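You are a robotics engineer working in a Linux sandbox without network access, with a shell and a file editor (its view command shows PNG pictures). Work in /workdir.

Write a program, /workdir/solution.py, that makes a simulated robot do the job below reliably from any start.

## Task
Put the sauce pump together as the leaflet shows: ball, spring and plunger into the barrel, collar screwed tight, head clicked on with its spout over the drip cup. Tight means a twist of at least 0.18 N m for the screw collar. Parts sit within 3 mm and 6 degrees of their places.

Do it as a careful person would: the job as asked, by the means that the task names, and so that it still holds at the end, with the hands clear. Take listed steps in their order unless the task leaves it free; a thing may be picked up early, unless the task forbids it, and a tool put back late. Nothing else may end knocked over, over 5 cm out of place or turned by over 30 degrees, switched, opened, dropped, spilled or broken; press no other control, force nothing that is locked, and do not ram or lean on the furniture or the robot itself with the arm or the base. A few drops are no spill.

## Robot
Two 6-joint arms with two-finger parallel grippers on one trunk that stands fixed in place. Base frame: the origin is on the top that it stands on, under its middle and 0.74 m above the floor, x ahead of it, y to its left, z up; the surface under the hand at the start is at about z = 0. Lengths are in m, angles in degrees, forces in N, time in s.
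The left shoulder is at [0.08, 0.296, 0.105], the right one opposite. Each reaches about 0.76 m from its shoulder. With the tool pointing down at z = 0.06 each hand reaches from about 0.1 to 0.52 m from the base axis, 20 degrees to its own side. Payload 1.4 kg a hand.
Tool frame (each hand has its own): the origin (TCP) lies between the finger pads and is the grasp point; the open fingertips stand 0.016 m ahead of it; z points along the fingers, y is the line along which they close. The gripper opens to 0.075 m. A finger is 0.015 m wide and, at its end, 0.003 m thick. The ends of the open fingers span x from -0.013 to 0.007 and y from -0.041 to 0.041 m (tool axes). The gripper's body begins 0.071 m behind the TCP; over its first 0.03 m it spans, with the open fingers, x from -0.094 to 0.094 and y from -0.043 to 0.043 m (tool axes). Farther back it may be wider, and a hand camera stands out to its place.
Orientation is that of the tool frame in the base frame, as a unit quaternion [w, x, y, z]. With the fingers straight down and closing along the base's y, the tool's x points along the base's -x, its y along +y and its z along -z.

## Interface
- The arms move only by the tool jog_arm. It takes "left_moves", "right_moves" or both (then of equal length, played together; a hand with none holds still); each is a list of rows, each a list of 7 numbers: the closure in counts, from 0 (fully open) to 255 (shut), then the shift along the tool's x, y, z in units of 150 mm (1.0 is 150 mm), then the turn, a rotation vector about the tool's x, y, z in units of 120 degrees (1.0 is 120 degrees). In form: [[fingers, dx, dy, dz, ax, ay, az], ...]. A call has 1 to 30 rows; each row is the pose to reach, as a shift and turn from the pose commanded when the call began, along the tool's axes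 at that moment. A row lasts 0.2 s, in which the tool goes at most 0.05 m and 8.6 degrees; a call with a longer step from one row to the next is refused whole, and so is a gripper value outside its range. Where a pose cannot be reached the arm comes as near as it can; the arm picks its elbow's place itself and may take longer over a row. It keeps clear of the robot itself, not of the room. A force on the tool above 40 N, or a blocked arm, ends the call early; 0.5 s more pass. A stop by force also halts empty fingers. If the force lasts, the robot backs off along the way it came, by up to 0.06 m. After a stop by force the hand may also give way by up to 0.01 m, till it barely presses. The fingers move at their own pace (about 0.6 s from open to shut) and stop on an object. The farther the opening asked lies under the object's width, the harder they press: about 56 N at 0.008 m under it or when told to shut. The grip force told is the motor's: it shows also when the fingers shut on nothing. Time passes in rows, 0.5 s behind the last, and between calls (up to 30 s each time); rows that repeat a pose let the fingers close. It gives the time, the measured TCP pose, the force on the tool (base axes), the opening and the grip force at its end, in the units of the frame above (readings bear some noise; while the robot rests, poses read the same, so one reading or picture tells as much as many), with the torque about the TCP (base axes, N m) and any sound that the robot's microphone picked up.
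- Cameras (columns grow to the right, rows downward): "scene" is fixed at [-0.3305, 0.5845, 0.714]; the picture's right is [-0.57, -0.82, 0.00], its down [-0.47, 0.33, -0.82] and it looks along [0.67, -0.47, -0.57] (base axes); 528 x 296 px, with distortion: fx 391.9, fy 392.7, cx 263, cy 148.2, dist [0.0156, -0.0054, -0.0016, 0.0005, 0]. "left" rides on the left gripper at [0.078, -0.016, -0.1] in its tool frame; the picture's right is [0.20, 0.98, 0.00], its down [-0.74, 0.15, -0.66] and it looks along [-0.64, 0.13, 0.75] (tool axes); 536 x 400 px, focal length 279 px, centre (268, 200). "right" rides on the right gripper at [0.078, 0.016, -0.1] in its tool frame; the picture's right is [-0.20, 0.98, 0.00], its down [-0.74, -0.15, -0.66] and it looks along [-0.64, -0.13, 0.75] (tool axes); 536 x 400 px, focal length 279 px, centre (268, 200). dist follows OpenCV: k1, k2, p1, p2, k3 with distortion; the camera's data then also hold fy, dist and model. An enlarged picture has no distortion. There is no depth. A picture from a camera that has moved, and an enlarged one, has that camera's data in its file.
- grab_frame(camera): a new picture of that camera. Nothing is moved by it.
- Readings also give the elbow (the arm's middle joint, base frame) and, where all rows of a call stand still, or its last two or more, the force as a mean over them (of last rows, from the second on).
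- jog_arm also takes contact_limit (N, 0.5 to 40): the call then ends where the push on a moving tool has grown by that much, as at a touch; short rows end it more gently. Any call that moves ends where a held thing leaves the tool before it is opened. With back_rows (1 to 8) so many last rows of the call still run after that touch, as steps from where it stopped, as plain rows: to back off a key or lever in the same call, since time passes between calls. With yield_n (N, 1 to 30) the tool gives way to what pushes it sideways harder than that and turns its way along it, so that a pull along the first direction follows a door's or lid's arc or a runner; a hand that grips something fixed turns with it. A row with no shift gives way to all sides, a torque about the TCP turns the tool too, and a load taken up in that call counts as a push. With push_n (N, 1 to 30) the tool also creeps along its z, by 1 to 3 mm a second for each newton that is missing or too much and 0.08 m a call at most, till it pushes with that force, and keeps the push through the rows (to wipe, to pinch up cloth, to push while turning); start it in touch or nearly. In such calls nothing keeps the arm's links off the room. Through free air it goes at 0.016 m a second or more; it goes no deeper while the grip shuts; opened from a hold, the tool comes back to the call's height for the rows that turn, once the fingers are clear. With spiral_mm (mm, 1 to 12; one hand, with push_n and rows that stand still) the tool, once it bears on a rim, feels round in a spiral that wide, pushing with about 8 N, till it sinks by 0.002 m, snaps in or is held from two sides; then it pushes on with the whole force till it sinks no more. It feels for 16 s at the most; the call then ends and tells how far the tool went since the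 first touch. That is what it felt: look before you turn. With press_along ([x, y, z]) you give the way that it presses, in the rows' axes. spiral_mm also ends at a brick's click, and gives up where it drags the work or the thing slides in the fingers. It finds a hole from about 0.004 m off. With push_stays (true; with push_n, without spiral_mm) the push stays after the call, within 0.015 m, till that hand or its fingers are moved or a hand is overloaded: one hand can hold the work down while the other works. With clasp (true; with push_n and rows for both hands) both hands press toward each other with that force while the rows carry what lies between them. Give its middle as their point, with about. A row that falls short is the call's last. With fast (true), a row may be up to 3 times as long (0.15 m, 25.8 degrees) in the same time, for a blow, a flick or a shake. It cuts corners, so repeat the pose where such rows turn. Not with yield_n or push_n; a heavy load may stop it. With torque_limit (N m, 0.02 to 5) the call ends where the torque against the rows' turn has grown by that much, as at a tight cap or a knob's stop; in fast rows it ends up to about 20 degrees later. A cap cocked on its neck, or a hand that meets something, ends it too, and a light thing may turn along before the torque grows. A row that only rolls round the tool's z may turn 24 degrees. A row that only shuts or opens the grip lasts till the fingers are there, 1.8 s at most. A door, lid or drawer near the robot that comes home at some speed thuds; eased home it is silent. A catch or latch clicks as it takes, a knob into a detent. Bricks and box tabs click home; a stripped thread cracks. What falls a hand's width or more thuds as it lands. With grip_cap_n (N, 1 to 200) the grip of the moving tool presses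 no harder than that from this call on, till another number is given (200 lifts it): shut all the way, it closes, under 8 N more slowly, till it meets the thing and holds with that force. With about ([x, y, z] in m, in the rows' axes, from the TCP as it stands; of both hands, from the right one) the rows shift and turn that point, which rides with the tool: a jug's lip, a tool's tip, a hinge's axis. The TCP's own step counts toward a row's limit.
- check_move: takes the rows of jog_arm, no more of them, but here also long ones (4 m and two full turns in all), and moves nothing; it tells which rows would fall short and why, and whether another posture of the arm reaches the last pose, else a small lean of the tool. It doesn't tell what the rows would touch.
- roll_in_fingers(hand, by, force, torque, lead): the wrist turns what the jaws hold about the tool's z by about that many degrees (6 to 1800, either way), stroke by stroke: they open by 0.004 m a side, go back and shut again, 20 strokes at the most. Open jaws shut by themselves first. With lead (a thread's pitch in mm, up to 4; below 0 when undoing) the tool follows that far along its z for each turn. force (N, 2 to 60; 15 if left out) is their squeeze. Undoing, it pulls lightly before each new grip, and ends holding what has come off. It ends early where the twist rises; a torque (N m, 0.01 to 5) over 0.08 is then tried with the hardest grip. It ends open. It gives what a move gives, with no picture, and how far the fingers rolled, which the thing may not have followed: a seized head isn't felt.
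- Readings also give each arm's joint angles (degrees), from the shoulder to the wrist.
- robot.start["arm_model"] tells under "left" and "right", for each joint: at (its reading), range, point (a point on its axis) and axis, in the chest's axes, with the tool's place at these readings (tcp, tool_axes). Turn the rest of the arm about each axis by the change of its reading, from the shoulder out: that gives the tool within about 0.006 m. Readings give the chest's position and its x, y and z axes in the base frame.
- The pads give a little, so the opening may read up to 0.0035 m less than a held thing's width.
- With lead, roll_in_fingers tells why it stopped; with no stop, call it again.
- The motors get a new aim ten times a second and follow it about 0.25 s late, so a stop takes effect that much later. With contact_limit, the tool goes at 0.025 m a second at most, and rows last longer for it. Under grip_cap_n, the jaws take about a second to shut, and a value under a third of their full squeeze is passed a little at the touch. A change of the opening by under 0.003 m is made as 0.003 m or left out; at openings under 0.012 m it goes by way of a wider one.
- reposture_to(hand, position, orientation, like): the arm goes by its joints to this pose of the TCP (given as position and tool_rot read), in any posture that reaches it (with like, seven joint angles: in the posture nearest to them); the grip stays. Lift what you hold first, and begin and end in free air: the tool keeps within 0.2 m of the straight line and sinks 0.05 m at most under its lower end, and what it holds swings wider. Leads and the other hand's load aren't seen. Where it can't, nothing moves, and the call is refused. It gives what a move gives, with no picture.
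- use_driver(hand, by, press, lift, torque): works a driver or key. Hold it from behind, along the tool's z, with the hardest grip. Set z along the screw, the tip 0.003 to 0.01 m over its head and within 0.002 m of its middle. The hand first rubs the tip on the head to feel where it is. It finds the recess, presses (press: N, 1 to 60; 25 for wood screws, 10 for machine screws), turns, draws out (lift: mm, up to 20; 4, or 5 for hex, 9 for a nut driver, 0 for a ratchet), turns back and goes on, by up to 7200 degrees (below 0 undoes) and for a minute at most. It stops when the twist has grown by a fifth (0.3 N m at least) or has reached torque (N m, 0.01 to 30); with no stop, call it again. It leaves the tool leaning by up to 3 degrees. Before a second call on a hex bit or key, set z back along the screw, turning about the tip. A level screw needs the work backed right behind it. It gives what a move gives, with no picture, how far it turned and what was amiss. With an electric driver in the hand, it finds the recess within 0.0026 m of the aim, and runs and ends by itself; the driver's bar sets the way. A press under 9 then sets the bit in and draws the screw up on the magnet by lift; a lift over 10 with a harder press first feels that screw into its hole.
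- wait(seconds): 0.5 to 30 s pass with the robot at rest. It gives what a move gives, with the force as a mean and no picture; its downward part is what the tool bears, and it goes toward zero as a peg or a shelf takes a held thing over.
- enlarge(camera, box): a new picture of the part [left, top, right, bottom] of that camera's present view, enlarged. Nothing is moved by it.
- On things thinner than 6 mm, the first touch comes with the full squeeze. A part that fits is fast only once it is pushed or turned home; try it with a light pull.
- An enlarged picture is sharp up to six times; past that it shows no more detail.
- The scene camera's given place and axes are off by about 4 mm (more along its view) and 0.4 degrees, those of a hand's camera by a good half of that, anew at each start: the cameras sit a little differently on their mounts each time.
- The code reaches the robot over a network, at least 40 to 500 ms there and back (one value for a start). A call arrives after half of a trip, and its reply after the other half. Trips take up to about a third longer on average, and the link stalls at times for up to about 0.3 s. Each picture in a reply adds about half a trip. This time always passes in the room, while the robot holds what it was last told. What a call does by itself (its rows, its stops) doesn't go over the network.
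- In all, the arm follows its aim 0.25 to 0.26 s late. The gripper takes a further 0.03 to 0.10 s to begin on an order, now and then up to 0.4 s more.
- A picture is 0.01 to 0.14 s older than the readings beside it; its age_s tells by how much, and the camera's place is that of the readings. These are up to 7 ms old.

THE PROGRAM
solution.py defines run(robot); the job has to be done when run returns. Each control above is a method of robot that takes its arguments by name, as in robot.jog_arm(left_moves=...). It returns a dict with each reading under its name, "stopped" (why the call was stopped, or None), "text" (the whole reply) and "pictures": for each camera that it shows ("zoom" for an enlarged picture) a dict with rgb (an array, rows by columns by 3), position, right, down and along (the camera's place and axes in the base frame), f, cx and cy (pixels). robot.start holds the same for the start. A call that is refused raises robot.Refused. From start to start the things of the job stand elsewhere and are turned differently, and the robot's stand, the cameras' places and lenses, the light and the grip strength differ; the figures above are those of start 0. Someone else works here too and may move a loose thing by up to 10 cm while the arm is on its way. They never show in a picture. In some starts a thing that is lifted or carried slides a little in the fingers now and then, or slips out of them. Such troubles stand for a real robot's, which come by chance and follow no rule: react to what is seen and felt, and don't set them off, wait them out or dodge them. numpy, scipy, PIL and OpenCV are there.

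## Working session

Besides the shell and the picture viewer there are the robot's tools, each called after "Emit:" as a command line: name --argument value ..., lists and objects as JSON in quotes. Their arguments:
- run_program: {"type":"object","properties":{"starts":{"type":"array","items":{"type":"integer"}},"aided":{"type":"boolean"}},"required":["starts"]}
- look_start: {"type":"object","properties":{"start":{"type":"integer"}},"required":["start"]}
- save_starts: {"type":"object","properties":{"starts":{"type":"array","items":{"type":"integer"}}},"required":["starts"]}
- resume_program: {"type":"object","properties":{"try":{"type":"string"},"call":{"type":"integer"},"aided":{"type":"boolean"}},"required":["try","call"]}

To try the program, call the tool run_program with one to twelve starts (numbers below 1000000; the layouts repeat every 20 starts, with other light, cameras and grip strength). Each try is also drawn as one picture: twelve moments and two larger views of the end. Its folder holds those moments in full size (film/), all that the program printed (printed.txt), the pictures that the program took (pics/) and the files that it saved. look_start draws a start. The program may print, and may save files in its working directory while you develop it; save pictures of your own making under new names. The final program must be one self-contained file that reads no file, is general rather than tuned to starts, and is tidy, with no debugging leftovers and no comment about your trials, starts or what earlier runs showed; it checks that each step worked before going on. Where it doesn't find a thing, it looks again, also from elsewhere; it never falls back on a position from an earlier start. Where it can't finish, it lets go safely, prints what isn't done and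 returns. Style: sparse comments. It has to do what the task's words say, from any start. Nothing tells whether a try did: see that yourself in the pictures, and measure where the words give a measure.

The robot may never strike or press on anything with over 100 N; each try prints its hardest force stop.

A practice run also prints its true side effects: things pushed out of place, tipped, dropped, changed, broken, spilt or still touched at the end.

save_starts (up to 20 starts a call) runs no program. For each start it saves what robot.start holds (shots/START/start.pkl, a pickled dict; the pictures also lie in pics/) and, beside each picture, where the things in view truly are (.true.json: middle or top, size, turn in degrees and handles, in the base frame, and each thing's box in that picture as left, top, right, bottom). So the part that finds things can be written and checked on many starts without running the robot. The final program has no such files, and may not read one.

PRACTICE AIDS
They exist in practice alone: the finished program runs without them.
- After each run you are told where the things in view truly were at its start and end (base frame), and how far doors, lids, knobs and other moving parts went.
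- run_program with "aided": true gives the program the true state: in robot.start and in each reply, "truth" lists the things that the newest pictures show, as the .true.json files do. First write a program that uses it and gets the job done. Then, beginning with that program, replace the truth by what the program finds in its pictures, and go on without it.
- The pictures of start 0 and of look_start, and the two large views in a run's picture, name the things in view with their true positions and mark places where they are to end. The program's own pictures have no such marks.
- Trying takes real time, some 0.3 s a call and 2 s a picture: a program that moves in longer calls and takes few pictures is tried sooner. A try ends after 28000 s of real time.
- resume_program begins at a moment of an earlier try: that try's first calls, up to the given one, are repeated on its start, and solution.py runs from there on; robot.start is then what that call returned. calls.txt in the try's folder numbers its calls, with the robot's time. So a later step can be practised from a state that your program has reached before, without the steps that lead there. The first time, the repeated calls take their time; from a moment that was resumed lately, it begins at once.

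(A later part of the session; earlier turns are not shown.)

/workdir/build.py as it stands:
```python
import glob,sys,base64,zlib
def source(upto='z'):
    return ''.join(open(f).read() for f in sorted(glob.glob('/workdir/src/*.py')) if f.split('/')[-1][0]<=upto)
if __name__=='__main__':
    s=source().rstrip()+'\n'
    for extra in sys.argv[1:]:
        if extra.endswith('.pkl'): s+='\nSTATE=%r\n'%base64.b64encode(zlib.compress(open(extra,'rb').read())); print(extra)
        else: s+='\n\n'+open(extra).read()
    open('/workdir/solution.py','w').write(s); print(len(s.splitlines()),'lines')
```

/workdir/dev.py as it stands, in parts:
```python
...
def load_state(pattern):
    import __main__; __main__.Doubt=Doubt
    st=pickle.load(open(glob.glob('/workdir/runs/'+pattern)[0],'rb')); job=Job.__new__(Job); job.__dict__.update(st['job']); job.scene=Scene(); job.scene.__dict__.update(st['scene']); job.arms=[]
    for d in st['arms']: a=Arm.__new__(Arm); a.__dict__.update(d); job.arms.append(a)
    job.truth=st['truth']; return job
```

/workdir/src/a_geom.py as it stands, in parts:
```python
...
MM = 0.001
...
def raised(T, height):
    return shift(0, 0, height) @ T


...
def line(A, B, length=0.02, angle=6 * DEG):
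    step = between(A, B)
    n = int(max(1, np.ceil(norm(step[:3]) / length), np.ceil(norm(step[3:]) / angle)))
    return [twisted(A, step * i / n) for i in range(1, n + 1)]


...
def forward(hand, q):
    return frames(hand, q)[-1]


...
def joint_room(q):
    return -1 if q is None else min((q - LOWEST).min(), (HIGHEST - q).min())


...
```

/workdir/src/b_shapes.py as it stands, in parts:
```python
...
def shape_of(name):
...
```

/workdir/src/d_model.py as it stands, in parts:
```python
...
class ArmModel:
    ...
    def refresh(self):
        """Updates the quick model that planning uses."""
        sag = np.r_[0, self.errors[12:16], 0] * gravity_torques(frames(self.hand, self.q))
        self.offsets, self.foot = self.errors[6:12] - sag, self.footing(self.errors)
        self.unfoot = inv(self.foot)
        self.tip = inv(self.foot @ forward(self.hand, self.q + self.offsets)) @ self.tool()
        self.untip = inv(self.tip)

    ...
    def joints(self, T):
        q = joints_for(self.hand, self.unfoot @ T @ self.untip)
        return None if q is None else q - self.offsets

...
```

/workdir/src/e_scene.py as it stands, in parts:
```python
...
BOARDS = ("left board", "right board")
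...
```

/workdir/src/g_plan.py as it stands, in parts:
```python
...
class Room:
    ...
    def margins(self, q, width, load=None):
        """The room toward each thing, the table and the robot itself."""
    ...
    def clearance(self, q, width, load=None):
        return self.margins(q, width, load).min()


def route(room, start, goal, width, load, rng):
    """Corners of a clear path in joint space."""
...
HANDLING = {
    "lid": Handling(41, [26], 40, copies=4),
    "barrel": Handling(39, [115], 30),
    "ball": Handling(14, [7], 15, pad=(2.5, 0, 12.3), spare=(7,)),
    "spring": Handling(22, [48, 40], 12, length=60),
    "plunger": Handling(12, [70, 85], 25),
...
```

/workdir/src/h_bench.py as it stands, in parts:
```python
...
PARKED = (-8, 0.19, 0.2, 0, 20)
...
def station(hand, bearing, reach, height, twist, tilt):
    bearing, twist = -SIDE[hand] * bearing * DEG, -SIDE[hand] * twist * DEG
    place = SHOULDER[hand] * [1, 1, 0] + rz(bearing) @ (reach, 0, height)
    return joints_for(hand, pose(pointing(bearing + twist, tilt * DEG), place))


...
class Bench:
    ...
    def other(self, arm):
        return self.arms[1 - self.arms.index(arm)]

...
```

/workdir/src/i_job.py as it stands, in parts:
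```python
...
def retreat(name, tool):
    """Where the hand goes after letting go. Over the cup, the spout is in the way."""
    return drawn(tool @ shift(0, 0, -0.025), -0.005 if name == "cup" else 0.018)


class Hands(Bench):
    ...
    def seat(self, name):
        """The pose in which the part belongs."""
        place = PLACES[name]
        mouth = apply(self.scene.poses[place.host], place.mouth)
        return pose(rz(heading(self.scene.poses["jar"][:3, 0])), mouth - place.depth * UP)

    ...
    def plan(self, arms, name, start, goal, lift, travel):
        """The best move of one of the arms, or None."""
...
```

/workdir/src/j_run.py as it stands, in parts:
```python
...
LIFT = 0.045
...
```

View /workdir/v/a.png

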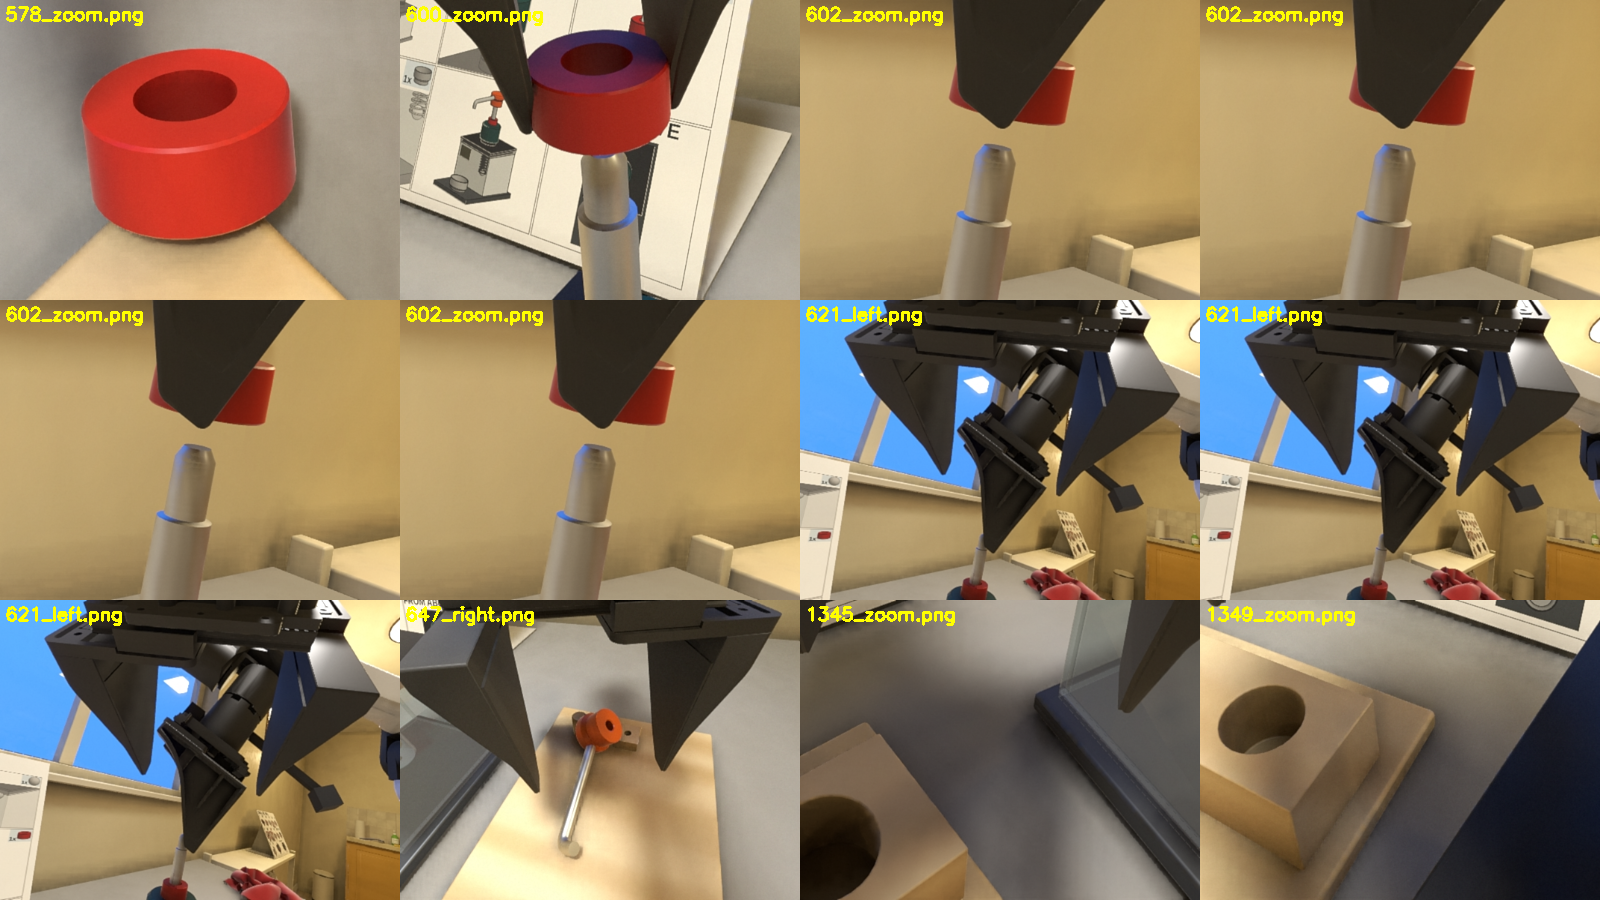

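```bash
cd /workdir && cat > u62.py <<'E'
from dev import *
# routes to and from the cup's seat
def cases(pattern):
    j=load_state(pattern); j.mishaps=Counter(); H=HANDLING['cup']; near=(*BOARDS,*j.built); home=j.scene.poses['cup']
    for arm in j.arms:
        o=j.other(arm); o.q=station(o.hand,*PARKED); o.reading=forward(o.hand,o.q); o.width=.075; o.refresh()
        j.scene.poses['cup']=home; m=j.plan([arm],'cup',home,j.seat('cup'),LIFT,.0195)
        if not m: continue
        arm.held='cup'; arm.grip=inv(m.take); a=arm.joints(raised(m.start@m.take,LIFT)); b=arm.joints(raised(m.goal,.0195)@m.put)
        yield arm.hand+' in',j.room(arm,near),a,b,.051,(shape_of('cup'),arm.grip)
        arm.held=None; room=j.room(arm,near,('cup',),alone=True); q=arm.joints(m.goal@m.put); w=.064
        least=np.minimum(room.margins(q,w)-2*MM,4*MM)
        path=list(itertools.takewhile(lambda q:joint_room(q)>0 and all(room.margins(q,w)>least),map(arm.joints,line(m.goal@m.put,retreat('cup',m.goal@m.put),.008))))
        j.scene.poses['cup']=m.goal
        yield arm.hand+' out%d'%len(path),j.room(arm),(path or [q])[-1],station(arm.hand,*PARKED),w,None
if __name__=='__main__':
  for p in sys.argv[2:]:
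    f=sorted(glob.glob(f'runs/{p}/state*_head.pkl'))[0]
    for tag,room,a,b,w,load in cases(f[5:]):
        out=[]
        for s in range(int(sys.argv[1])):
            t=time.process_time()
            try: r=len(route(room,a,b,w,load,np.random.default_rng(s)))
            except Setback: r='FAIL'
            out.append('%s/%.0fs'%(r,time.process_time()-t))
        print(p,tag,np.degrees(b if load else a).round().astype(int),'clear %.1f %.1f'%(room.clearance(a,w,load)*1000,room.clearance(b,w,load)*1000),*out,flush=True)
E
(timeout 400 python3 u62.py 3 031_start45 027_start24 > v/o1.txt & timeout 400 python3 u62.py 3 027_start20 031_start37 027_start32 > v/o2.txt; wait); cat v/o1.txt v/o2.txt
```

```text
031_start45 right in [ 91  25   4  66 -48  97] clear 30.0 8.4 FAIL/14s FAIL/14s FAIL/13s
031_start45 right out3 [ 94  27   3  68 -47 101] clear 5.7 30.0 FAIL/17s 7/13s FAIL/17s
027_start24 left in [ -84   25    1   67   37 -100] clear 10.4 7.0 7/3s 4/3s 6/2s
027_start24 left out3 [ -86   26    0   69   36 -103] clear 7.6 30.0 6/15s 7/17s 5/7s
027_start24 right in [ 77 -11  44  37 -31  56] clear 20.4 7.0 7/7s 7/11s 6/8s
027_start24 right out3 [ 81 -11  45  38 -32  60] clear 7.6 30.0 5/5s 4/3s 4/6s
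027_start20 left in [-84 -12  48  30  39 -55] clear 18.5 8.6 7/16s 7/17s FAIL/19s
027_start20 left out3 [-88 -13  50  32  41 -60] clear 8.2 30.0 5/4s 4/5s 4/3s
027_start20 right in [ 82 -10  53  -1 -22  23] clear 20.6 11.1 5/3s 5/1s 6/4s
027_start20 right out3 [ 85 -13  58  -2 -23  25] clear 6.1 30.0 5/4s 4/2s 6/3s
031_start37 left in [-77 -32  67   5  21 -23] clear 24.2 9.3 FAIL/30s 5/23s 7/23s
031_start37 left out3 [-81 -37  70   7  23 -25] clear 6.1 30.0 4/6s 6/10s 7/11s
031_start37 right in [ 86  30  -3  77 -43 105] clear 21.6 7.0 FAIL/24s 7/14s 8/25s
031_start37 right out3 [ 88  32  -5  78 -42 108] clear 8.2 30.0 5/12s FAIL/18s 7/16s
027_start32 left in [-76 -12  50   8  20 -22] clear 14.3 9.0 5/8s 5/2s 4/3s
027_start32 left out3 [-79 -15  54   8  22 -24] clear 8.2 30.0 6/3s 4/5s 5/2s
027_start32 right in [ 73 -12  51  10 -18  25] clear 30.0 8.6 6/3s 5/1s 6/5s
027_start32 right out3 [ 76 -15  55  10 -19  27] clear 8.2 30.0 6/4s 4/2s 3/3s
```

View /workdir/runs/032_start100/film.png

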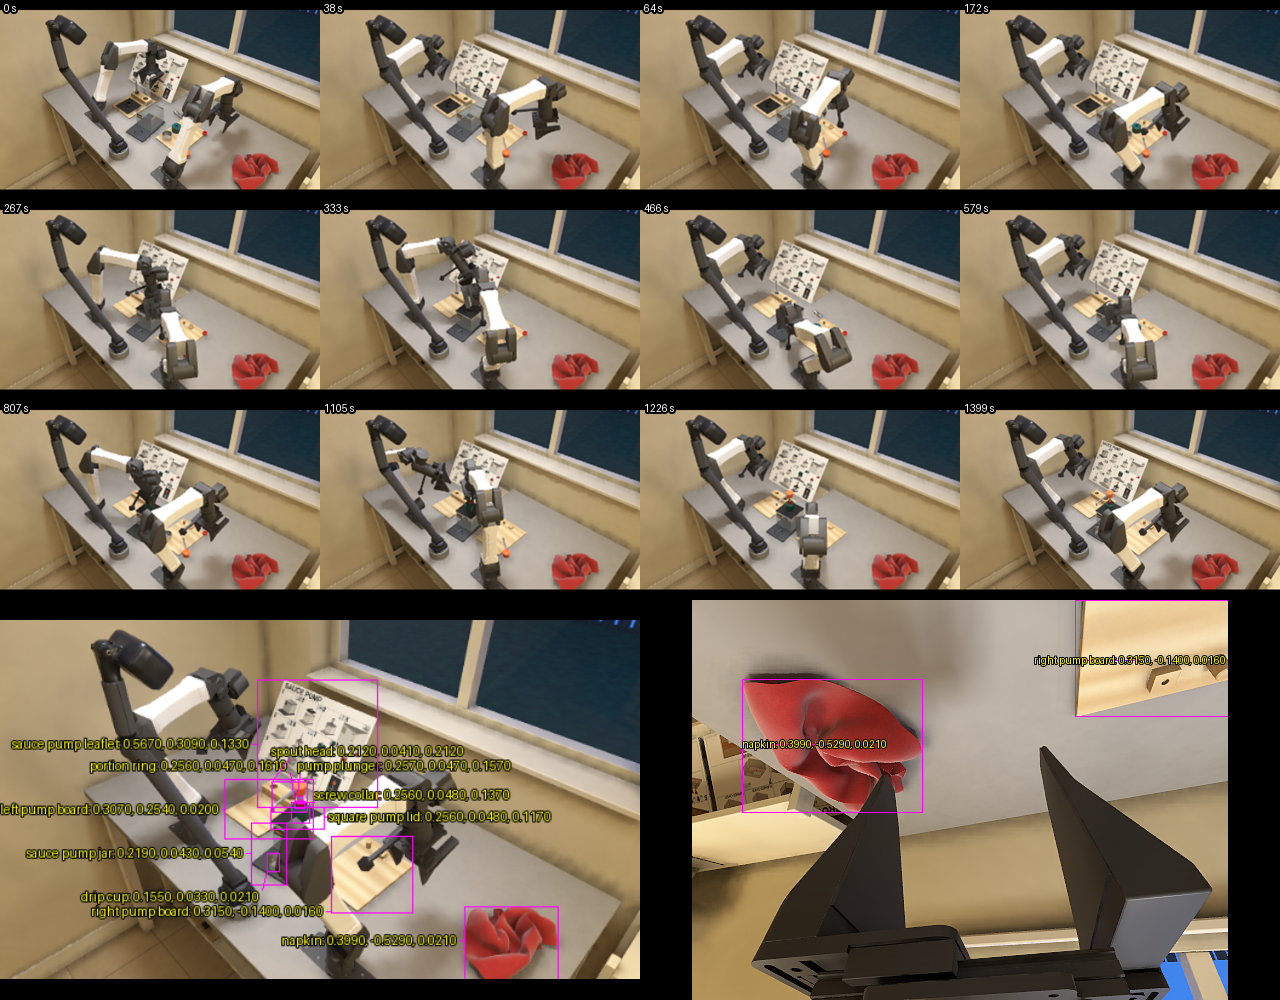

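```bash
cd /workdir && wc -l src/*.py solution.py && cat src/g_plan.py
```

```text
   187 src/a_geom.py
   291 src/b_shapes.py
   260 src/c_vision.py
   108 src/d_model.py
   300 src/e_scene.py
    88 src/f_arm.py
   188 src/g_plan.py
   229 src/h_bench.py
   281 src/i_job.py
   281 src/j_run.py
  2213 solution.py
  4426 total
# ---------------------------------------------------------------- planning

class Room:
    """How much room an arm has among the things."""

    def __init__(self, arm, loose, close, other_arm, floor):
        """The fingers are meant to come near the close bodies and the table."""
        self.trunk = [(trunk_shape(), np.eye(4))]
        self.arm, self.loose, self.close, self.other_arm, self.floor = arm, loose + self.trunk, close, other_arm, floor

    def beside(self, shape, T):
        """The room that is left with one more close body."""
        room = copy.copy(self)
        room.close = self.close + [(shape, T)]
        return room

    def leeway(self, q, width):
        """How far the hand is from where the robot holds it off itself, and the wrist from the shoulder's axis."""
        links = frames(self.arm.hand, q)
        bodies = link_bodies(links)
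        hand = skin_of(hand_bodies(self.arm.hand, links[-1], width) + bodies[3:])
        outward = (links[4][:3, 3] - links[0][:3, 3]) @ links[0][:3, 0]
        return min(gap(hand, self.trunk + bodies[1:2], 0.039) - 0.009, outward - 0.045)

    def margins(self, q, width, load=None):
        """The room toward each thing, the table and the robot itself."""
        links = self.arm.frames(q)
        hand = hand_bodies(self.arm.hand, links[-1], width)
        fingers = skin_of(hand[:2])
        tips = (fingers - links[-1][:3, 3]) @ links[-1][:3, 2] > -0.02
        bulk = np.vstack([fingers[~tips], skin_of(hand[2:] + link_bodies(links)[2:])])
        fingers = fingers[tips]
        if load:
            fingers = np.vstack([fingers, apply(links[-1] @ load[1], load[0].skin)])
        near = np.r_[gaps(fingers, self.close), fingers[:, 2].min() - self.floor] + 6 * MM * bool(self.close)
        apart = gap(np.vstack([fingers, bulk]), self.other_arm, 0.045) - 0.015, self.leeway(q, width)
        return np.r_[near, apart, gaps(fingers, self.loose), gaps(bulk, self.loose + self.close), bulk[:, 2].min() - self.floor]

    def clearance(self, q, width, load=None):
        return self.margins(q, width, load).min()


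def route(room, start, goal, width, load, rng):
    """Corners of a clear path in joint space."""
    arm = room.arm
    ends = [(arm.frames(q)[-1][:3, 3], room.margins(q, width, load)) for q in (start, goal)]
    ends = [(end, np.minimum(margins, max(margins.min(), 4 * MM)) - 1 * MM) for end, margins in ends]
    weights = np.array([0.4, 0.4, 0.35, 0.25, 0.2, 0.12])

    def spare(q):
        place = arm.frames(q)[-1][:3, 3]
        need = np.min([least + widening * norm(place - end) for end, least in ends], 0)
        return (room.margins(q, width, load) - np.minimum(need, 0.016)).min()

    def clear(a, b):
        length, gone = abs(b - a) @ weights + 1e-9, 0
        while gone < length:
            left = spare(b + (a - b) * gone / length)
            if left < 0:
                return False
            gone += left + 0.008
        return True

    def toward_anywhere(tree):
        q = start + (goal - start) * rng.uniform(-0.1, 1.1) + rng.normal(size=6) * np.array([15, 20, 20, 25, 12, 20]) * DEG
        branch = min(tree, key=lambda b: abs(b[-1] - q) @ weights)
        return branch, branch[-1] + (q - branch[-1]) * min(1, 0.12 / (abs(q - branch[-1]) @ weights))

    def nudge(tree):
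        branch = tree[int(len(tree) * rng.uniform() ** 0.5)]
        return branch, arm.joints(twisted(arm.frames(branch[-1])[-1], rng.normal(size=6) * spread(25, 12, 5, 12)))

    trees = [[[start]], [[goal]]]
    for attempt in range(2000):
        widening = 0.15 if attempt < 400 else 0.05
        smaller = attempt % 2 if attempt % 6 < 2 else int(len(trees[1]) < len(trees[0]))
        own, other = trees[smaller], trees[1 - smaller]
        branch, target = (nudge if rng.uniform() < 0.5 else toward_anywhere)(own) if attempt else (own[0], start)
        if attempt and joint_room(target) < 2 * DEG or not clear(branch[-1], target):
            continue
        own.append(branch + [target])
        meeting = min(other, key=lambda b: abs(b[-1] - target) @ weights)
        if clear(target, meeting[-1]):
            path = (own[-1] + meeting[::-1])[::-1 if smaller else 1]
            corners = [path.pop(0)]
            while path:
                far = next(i for i in reversed(range(len(path))) if i == 0 or clear(corners[-1], path[i]))
                corners.append(path[far])
                del path[:far + 1]
            return corners
    raise Setback(f"no clear way for the {arm.hand} arm")


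class Handling:
    """How a part is held: its width, the holds that may lie at the pad's point, and the squeeze.

    A hold is a frame on the axis of something round, or just a height on the part's own axis.
    """

    def __init__(self, width, holds, squeeze, pad=(-2, 0, 8), copies=24, length=None, spare=(22, 12)):
        self.width, self.pad, self.spare = (np.array(v) * MM for v in (width, pad, spare))
        self.holds = [hold if np.ndim(hold) else shift(0, 0, hold * MM) for hold in holds]
        self.squeeze, self.copies, self.period = squeeze, copies, 2 * np.pi / copies * (copies < 24)
        self.flips = [np.eye(4)] + ([pose(rx(np.pi), (0, 0, length * MM))] if length else [])

    def grasp(self, azimuth, tilt, hold=0):
        return self.holds[hold] @ pose(pointing(azimuth, tilt)) @ pose(p=-self.pad)


HANDLING = {
    "lid": Handling(41, [26], 40, copies=4),
    "barrel": Handling(39, [115], 30),
    "ball": Handling(14, [7], 15, pad=(2.5, 0, 12.3), spare=(7,)),
    "spring": Handling(22, [48, 40], 12, length=60),
    "plunger": Handling(12, [70, 85], 25),
    "collar": Handling(52, [26, 30], 40),
    "ring": Handling(26, [10], 15, pad=(0, 0, 10), length=12),
    "head": Handling(38, [21], 50, copies=1),
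    "cup": Handling(52, [21], 12),
}
BY_THE_SPOUT = Handling(9, [pose(rx(side * 90 * DEG), (0, -0.036 - 0.008 * (side < 0), 0.019)) for side in (1, -1)], 40,
                        pad=(0, 0, 10), copies=1, spare=(14, 9))
TILTS = np.array([5, 12, 20, 26, 32, 38, 45, 52, 60, 70, 80, 90, 98]) * DEG
STANDOFF = 0.035


def rate(room, stops):
    """The cost of going through the stops (tool pose, opening), or None if it cannot be done."""
    path = [room.arm.joints(T) for T, _ in stops]
    spare = min(joint_room(q) for q in path)
    if spare < 2.5 * DEG or joint_room(room.arm.joints(raised(stops[-1][0], 0.01))) < 1 * DEG:
        return None
    clearance = 0.014
    for q, (_, width) in zip(path, stops):
        clearance = min(clearance, room.clearance(q, width))
        if clearance < 3.5 * MM:
            return None
    return 3 * DEG / min(spare, 15 * DEG) + 5 * MM / clearance + 0.3 * abs(path[0][4]) + 0.15 * abs(path[0][5])


class Move:
    """A way to take a part from where it is to a goal."""

    def __init__(self, cost, arm, handling, start, take, goal, put, opening, lift):
        self.cost, self.arm, self.handling, self.opening, self.lift = cost, arm, handling, opening, lift
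        self.start, self.take, self.goal, self.put = start, take, goal, put


def ways_to_take(handling, tools, room, lift):
    """Maps the index of each tool pose that serves to its cost and the opening."""
    found = {}
    for k, tool in enumerate(tools):
        for extra in handling.spare:
            opening = min(handling.width + extra, WIDEST)
            stops = [(drawn(tool, h), width) for h in (0, 0.015) for width in (opening, handling.width)]
            cost = rate(room, stops + [(drawn(tool, lift), opening)])
            if cost is not None:
                found[k] = cost + 8 * MM / extra, opening
                break
    return found


def ways_to_put(handling, tools, room, travel, indices):
    found = {}
    for k in indices:
        stops = [(raised(tools[k], h * travel), handling.width) for h in (0.5, 1)]
        cost = rate(room, [(tools[k], handling.width + 0.01)] + stops)
        if cost is not None:
            found[k] = cost
    return found


def plan_move(room, shape, handling, start, goal, lift, travel, skew):
    """The cheapest grasp that serves at both ends, or None. The skew is added to the azimuths and tilts tried."""
    stride, taking, best = 24 // handling.copies, room.beside(shape, start), None
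    for tilt, hold, flip in itertools.product(TILTS + skew[1], range(len(handling.holds)), handling.flips):
        toll = 0.8 * tilt + 0.2 * hold
        if best and toll + 1.4 > best.cost:
            break
        grasps = np.array([handling.grasp(k * 15 * DEG + skew[0], tilt, hold) for k in range(24)])
        takes = ways_to_take(handling, start @ flip @ grasps, taking, lift)
        puts = ways_to_put(handling, goal @ grasps, room, travel, {(k + i) % 24 for k in takes for i in range(0, 24, stride)})
        for (k, (cost, opening)), (j, more) in itertools.product(takes.items(), puts.items()):
            if (j - k) % stride == 0 and (not best or cost + more + toll < best.cost):
                best = Move(cost + more + toll, room.arm, handling, start @ flip, grasps[k], goal, grasps[j], opening, lift)
    return best
```

```bash
cd /workdir && cat src/h_bench.py
```

```text
# ---------------------------------------------------------------- looking and getting about

# Bearing toward the middle, reach, height, twist and tilt of a hand.
PARKED = (-8, 0.19, 0.2, 0, 20)
SURVEY = [(-10, 0.25, 0.19, -40, 10), (10, 0.17, 0.18, -40, 10), (32, 0.17, 0.17, 0, 3), (60, 0.17, 0.18, -40, 10),
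          (68, 0.17, 0.17, 0, 3), (55, 0.25, 0.23, -35, 32), (50, 0.31, 0.19, 15, 10), (25, 0.3, 0.19, 0, 10),
          (20, 0.24, 0.23, 40, 32)]
# Space that is kept free: low over the bench beyond the boards, and round the fitted head's spout.
BERTHS = {"right board": "far bench", "head": "berth of the spout"}
TALLEST = {"barrel": 0.125, "plunger": 0.125, "spring": 0.07, "jar": 0.125}
# Shares of a thing's edges that have to be found; less shows through the jar and the barrel.
SEEN, SURE = 0.5, 0.6
HIDDEN = {"ball": 0.42, "spring": 0.31}
HEAD_OVERTURNED = pose(ry(np.pi), (0, 0, 0.035))


def station(hand, bearing, reach, height, twist, tilt):
    bearing, twist = -SIDE[hand] * bearing * DEG, -SIDE[hand] * twist * DEG
    place = SHOULDER[hand] * [1, 1, 0] + rz(bearing) @ (reach, 0, height)
    return joints_for(hand, pose(pointing(bearing + twist, tilt * DEG), place))


def joint_steps(corners, step=4 * DEG):
    return [q for a, b in zip(corners, corners[1:]) for q in np.linspace(a, b, int(abs(b - a).max() / step) + 2)[1:]]


class Bench:
    """Both arms among the things."""

    def __init__(self, robot):
        self.robot, self.scene = robot, Scene()
        self.arms = [Arm(robot, hand) for hand in SIDE]
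        self.built, self.lost = ["jar"], {}

    def other(self, arm):
        return self.arms[1 - self.arms.index(arm)]

    def points(self, name, low=-1, high=1):
        """Points on a thing, between two heights of its own."""
        skin = shape_of(name).skin
        return apply(self.scene.poses[name], skin[(skin[:, 2] >= low) & (skin[:, 2] <= high)])

    def landmarks(self):
        pump = [] if "jar" in self.lost else self.built
        return [name for name in (*BOARDS, *pump) if name in self.scene.poses and name not in HIDDEN]

    def shoot(self, arm, *regions):
        """Takes a picture, and an enlargement of each set of points."""
        gc.collect()  # Old shots are large, and they and their images refer to each other.
        shot = Shot(arm, self.other(arm), self.robot.grab_frame(camera=arm.hand)["pictures"][arm.hand])
        wide = shot.images[0]
        for points in regions:
            pixels = wide.project(points[wide.contains(points)])
            if len(pixels):
                size = wide.size * np.clip(((np.ptp(pixels, axis=0) + 24) / wide.size).max(), 1 / 6, 1)
                corner = np.clip((pixels.min(0) + pixels.max(0) - size) / 2, 0, wide.size - size)
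                if size[0] < 0.7 * wide.size[0]:
                    reply = self.robot.enlarge(camera=arm.hand, box=[int(v) for v in (*corner, *(corner + size))])
                    shot.images.append(Image(shot, reply["pictures"]["zoom"]))
        self.scene.register(shot, self.landmarks())
        return shot

    def berths(self):
        return [(shape_of(BERTHS[name]), self.scene.poses[name]) for name in self.landmarks() if name in BERTHS]

    def room(self, arm, close=(), without=(), alone=False):
        """The arm's room; it is alone when the other one is parked."""
        without, other = (*without, arm.held), self.other(arm)
        near = [(shape_of(name), T) for name, T in self.scene.poses.items() if name in close and name not in without]
        floor = 0 if close else max((TALLEST.get(name, 0.04) for name in self.lost), default=0)
        other_arm = other.bodies(station(other.hand, *PARKED)) if alone else other.bodies() + other.load()
        return Room(arm, self.scene.bodies(*close, *without) + self.berths(), near, other_arm, floor)

    def travel(self, arm, q, close=()):
        if q is None:
            raise Setback(f"the {arm.hand} arm cannot reach")
        arm.refresh()
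        load = arm.held and (shape_of(arm.held), arm.grip)
        if abs(q - arm.q).max() > 1.5 * DEG:
            room = self.room(arm, close)
            if room.clearance(q, arm.width) < -4 * MM:
                raise Setback(f"there is no room for the {arm.hand} arm")
            path = joint_steps(route(room, arm.q, q, arm.width, load, self.scene.rng), (3 if load else 4.5) * DEG)
            rows = [3 if room.clearance(q, arm.width, load) < 0.014 else 1 for q in path]
            arm.follow([q for a, b, n in zip([arm.q] + path, path, rows) for q in np.linspace(a, b, n + 1)[1:]])

    def back_off(self, arm, name, T):
        """Slides from the part's place toward T, as far as the arm reaches and has room."""
        arm.refresh()
        room = self.room(arm, (*BOARDS, *self.built), (name,), alone=True)
        least = np.minimum(room.margins(arm.q, arm.width) - 2 * MM, 4 * MM)
        path = list(itertools.takewhile(lambda q: joint_room(q) > 0 and all(room.margins(q, arm.width) > least),
                                        map(arm.joints, line(arm.tool(), T, 0.008))))
        if path:
            arm.follow(path)

    def park(self, arm):
        self.travel(arm, station(arm.hand, *PARKED))
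        if not arm.held and arm.opening < WIDEST:
            arm.fingers(WIDEST)

    def survey(self):
        """Pictures of the whole bench, from high above the things."""
        shots = []
        for arm in self.arms:
            arm.follow(joint_steps([arm.q, joints_for(arm.hand, pose(pointing(0, 13 * DEG), (*arm.reading[:2, 3], 0.19)))]))
        for arm in self.arms:
            for place in SURVEY:
                arm.follow(joint_steps([arm.q, station(arm.hand, *place)]))
                shots.append(self.shoot(arm))
            arm.follow(joint_steps([arm.q, station(arm.hand, *PARKED)]))
        return shots

    def viewpoint(self, arm, points, subjects, dip, unlike=(), sweep=()):
        """Joint angles from which the camera sees the points well and not along the given directions, or None.

        The sweep holds the bodies of the other arm on its coming way.
        """
        middle = (points.min(0) + points.max(0)) / 2
        bearing, room = heading(middle - SHOULDER[arm.hand]), self.room(arm)
        room.other_arm += sweep
        points = points[::1 + len(points) // 60]
        screens = self.scene.bodies(*subjects) + self.other(arm).bodies()
        usual = itertools.product(range(-45, 46, 15), range(10, 80, 13), (0.17, 0.2, 0.24, 0.28, 0.33, 0.4), (-24, -12, 5), [0])
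        unusual = self.scene.rng.uniform((-80, 10, 0.15, -25, -30), (80, 88, 0.42, 20, 30), (4000, 5))
        for views in (usual, unusual):
            options = []
            for turn, down, distance, nod, glance in np.array(list(views)) * (DEG, DEG, 1, DEG, DEG):
                view = rz(bearing + turn) @ ry(down)[:, 0]
                R = pointing(bearing + turn + glance - SIDE[arm.hand] * 8 * DEG, 49 * DEG - down - nod)
                tool = pose(R, middle - distance * view - R @ arm.mount[:3, 3])
                q = arm.joints(tool)
                if joint_room(q) > 4 * DEG:
                    camera = tool @ arm.mount
                    local = apply(inv(camera), points)
                    unseen = (abs(local[:, :2]) > local[:, 2:] * (0.9, 0.66)).any(1)
                    unseen |= hidden(camera[:3, 3], points, screens + arm.bodies(q)[:5], 3 * MM)
                    alike = max(((view @ direction) ** 2 for direction in unlike), default=0)
                    options.append((distance / 0.1 + abs(down - dip) + 0.3 * abs(turn) + 3 * unseen.mean() + 1.5 * alike, q))
            for _, q in sorted(options, key=lambda option: option[0]):
                if room.clearance(q, arm.width) > 0.018:
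                    return q

    def look(self, points, subjects=(), dip=50 * DEG):
        """Shots of the points from two sides."""
        middle, shots, views = points.mean(0), [], []
        free = sorted((arm for arm in self.arms if not arm.held), key=lambda arm: norm(SHOULDER[arm.hand] - middle))
        for arm in (free[0], free[-1], free[0]):
            if len(shots) < 2 and (arm is free[0] or norm(SHOULDER[arm.hand] - middle) < 0.48):
                self.park(self.other(arm))
                q = self.viewpoint(arm, points, subjects, dip, views)
                if q is not None:
                    self.travel(arm, q)
                    shots.append(self.shoot(arm, points))
                    views.append(unit(middle - shots[-1].camera[:3, 3]))
        if shots:
            self.scene.adjust(shots, {}, (2, 1.5, 1), self.landmarks())
        return shots

    def lose(self, name):
        self.lost[name] = self.scene.poses.pop(name, self.lost.get(name))

    def refute(self, name):
        """Loses the thing, and makes its believed place count for less."""
        self.scene.refuted[name].append(apply(self.scene.poses[name], shape_of(name).middle))
        self.lose(name)

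    def confirm(self, name, T, shots):
        """Looks closely at a likely place of a lost thing; tells whether it is there."""
        scene, doubt, middle = self.scene, LOOSE if name in PARTS else FLAT, apply(T, shape_of(name).middle)
        close = self.look(apply(T, shape_of(name).skin))
        if close:
            T, fits = scene.search(close, name, middle[:2] + [[-0.035], [0.035]], [T], 6)[0], []
            guesses = {"spring": [(T, 90)], "head": [(T, 90), (T, 10), (T @ HEAD_OVERTURNED, 10)]}
            for scene.poses[name], spin in guesses.get(name, [(T, 0.01)]):
                fits.append((scene.refit(close, name, Doubt(spread(2, 1.2, 3, 2.5), spin)), scene.poses[name]))
            _, scene.poses[name] = max(fits, key=lambda fit: fit[0])
            scene.adjust(close, {name: doubt}, (1.5, 1, 0.7, 0.5))
            if scene.share(name) > SURE and scene.support[name][1] > 40:
                del self.lost[name]
                return True
            del scene.poses[name]
        scene.refuted[name].append(middle)
        shots += close
        return False

    def locate(self, name, shots, area, hints=(), tries=3):
        """Finds a lost thing in the shots; tells whether it did."""
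        tried = []
        for T in self.scene.search(shots, name, area, hints, 12):
            middle = apply(T, shape_of(name).middle)
            if len(tried) < tries and all(norm(middle - other) > 0.025 for other in tried):
                if self.confirm(name, T, shots):
                    return True
                tried.append(middle)
        return False

    def find(self, name, hints=()):
        """Looks for a lost thing, first round the place where it was and then all over the bench."""
        shots = []
        for area in (area_round(self.lost[name], 0.14), BENCH, BENCH):
            counts = np.ceil((area[1] - area[0]) / 0.29).astype(int)
            for cell in itertools.product(*map(range, counts)):
                spot = area[0] + (area[1] - area[0]) * (np.add(cell, 0.5) + self.scene.rng.uniform(-0.15, 0.15, 2)) / counts
                shots += self.look(np.vstack([circle(0.12, 0.02, at=spot), circle(0.06, 0.02, at=spot)]), dip=62 * DEG)
            if shots and self.locate(name, shots, area, hints):
                return
        raise Setback(f"the {name} is nowhere to be seen")

    def take_stock(self):
        """Surveys the bench, calibrates the arms and finds the parts."""
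        scene, shots = self.scene, self.survey()
        scene.calibrate(shots)
        areas = {name: np.clip(BENCH, (0, -0.03), 1) if name in ("lid", "barrel", "plunger") else np.clip(BENCH, -1, (1, 0.15))
                 for name in PARTS}
        for name in ("lid", "plunger", "collar", "head", "ring", "cup"):
            scene.poses[name] = scene.search(shots, name, areas[name], count=5)[0]
        scene.adjust(shots, {name: LOOSE if name in PARTS else FLAT for name in scene.poses if name != "leaflet"},
                     (2, 1.5, 1, 1), learn=True)
        scene.adjust(shots, {"leaflet": FLAT}, (4, 3, 2))
        for name in PARTS:
            if name not in scene.poses or scene.share(name) < SEEN:
                self.lost[name] = scene.poses.pop(name, pose(p=(*areas[name].mean(0), 0)))
        for name in sorted(self.lost, key=lambda name: -TALLEST.get(name, 0)):
            for shot in shots:
                shot.images[0].ignore(scene.bodies(*["leaflet"] * (name == "barrel")))
            self.locate(name, shots, areas[name], tries=5)
```

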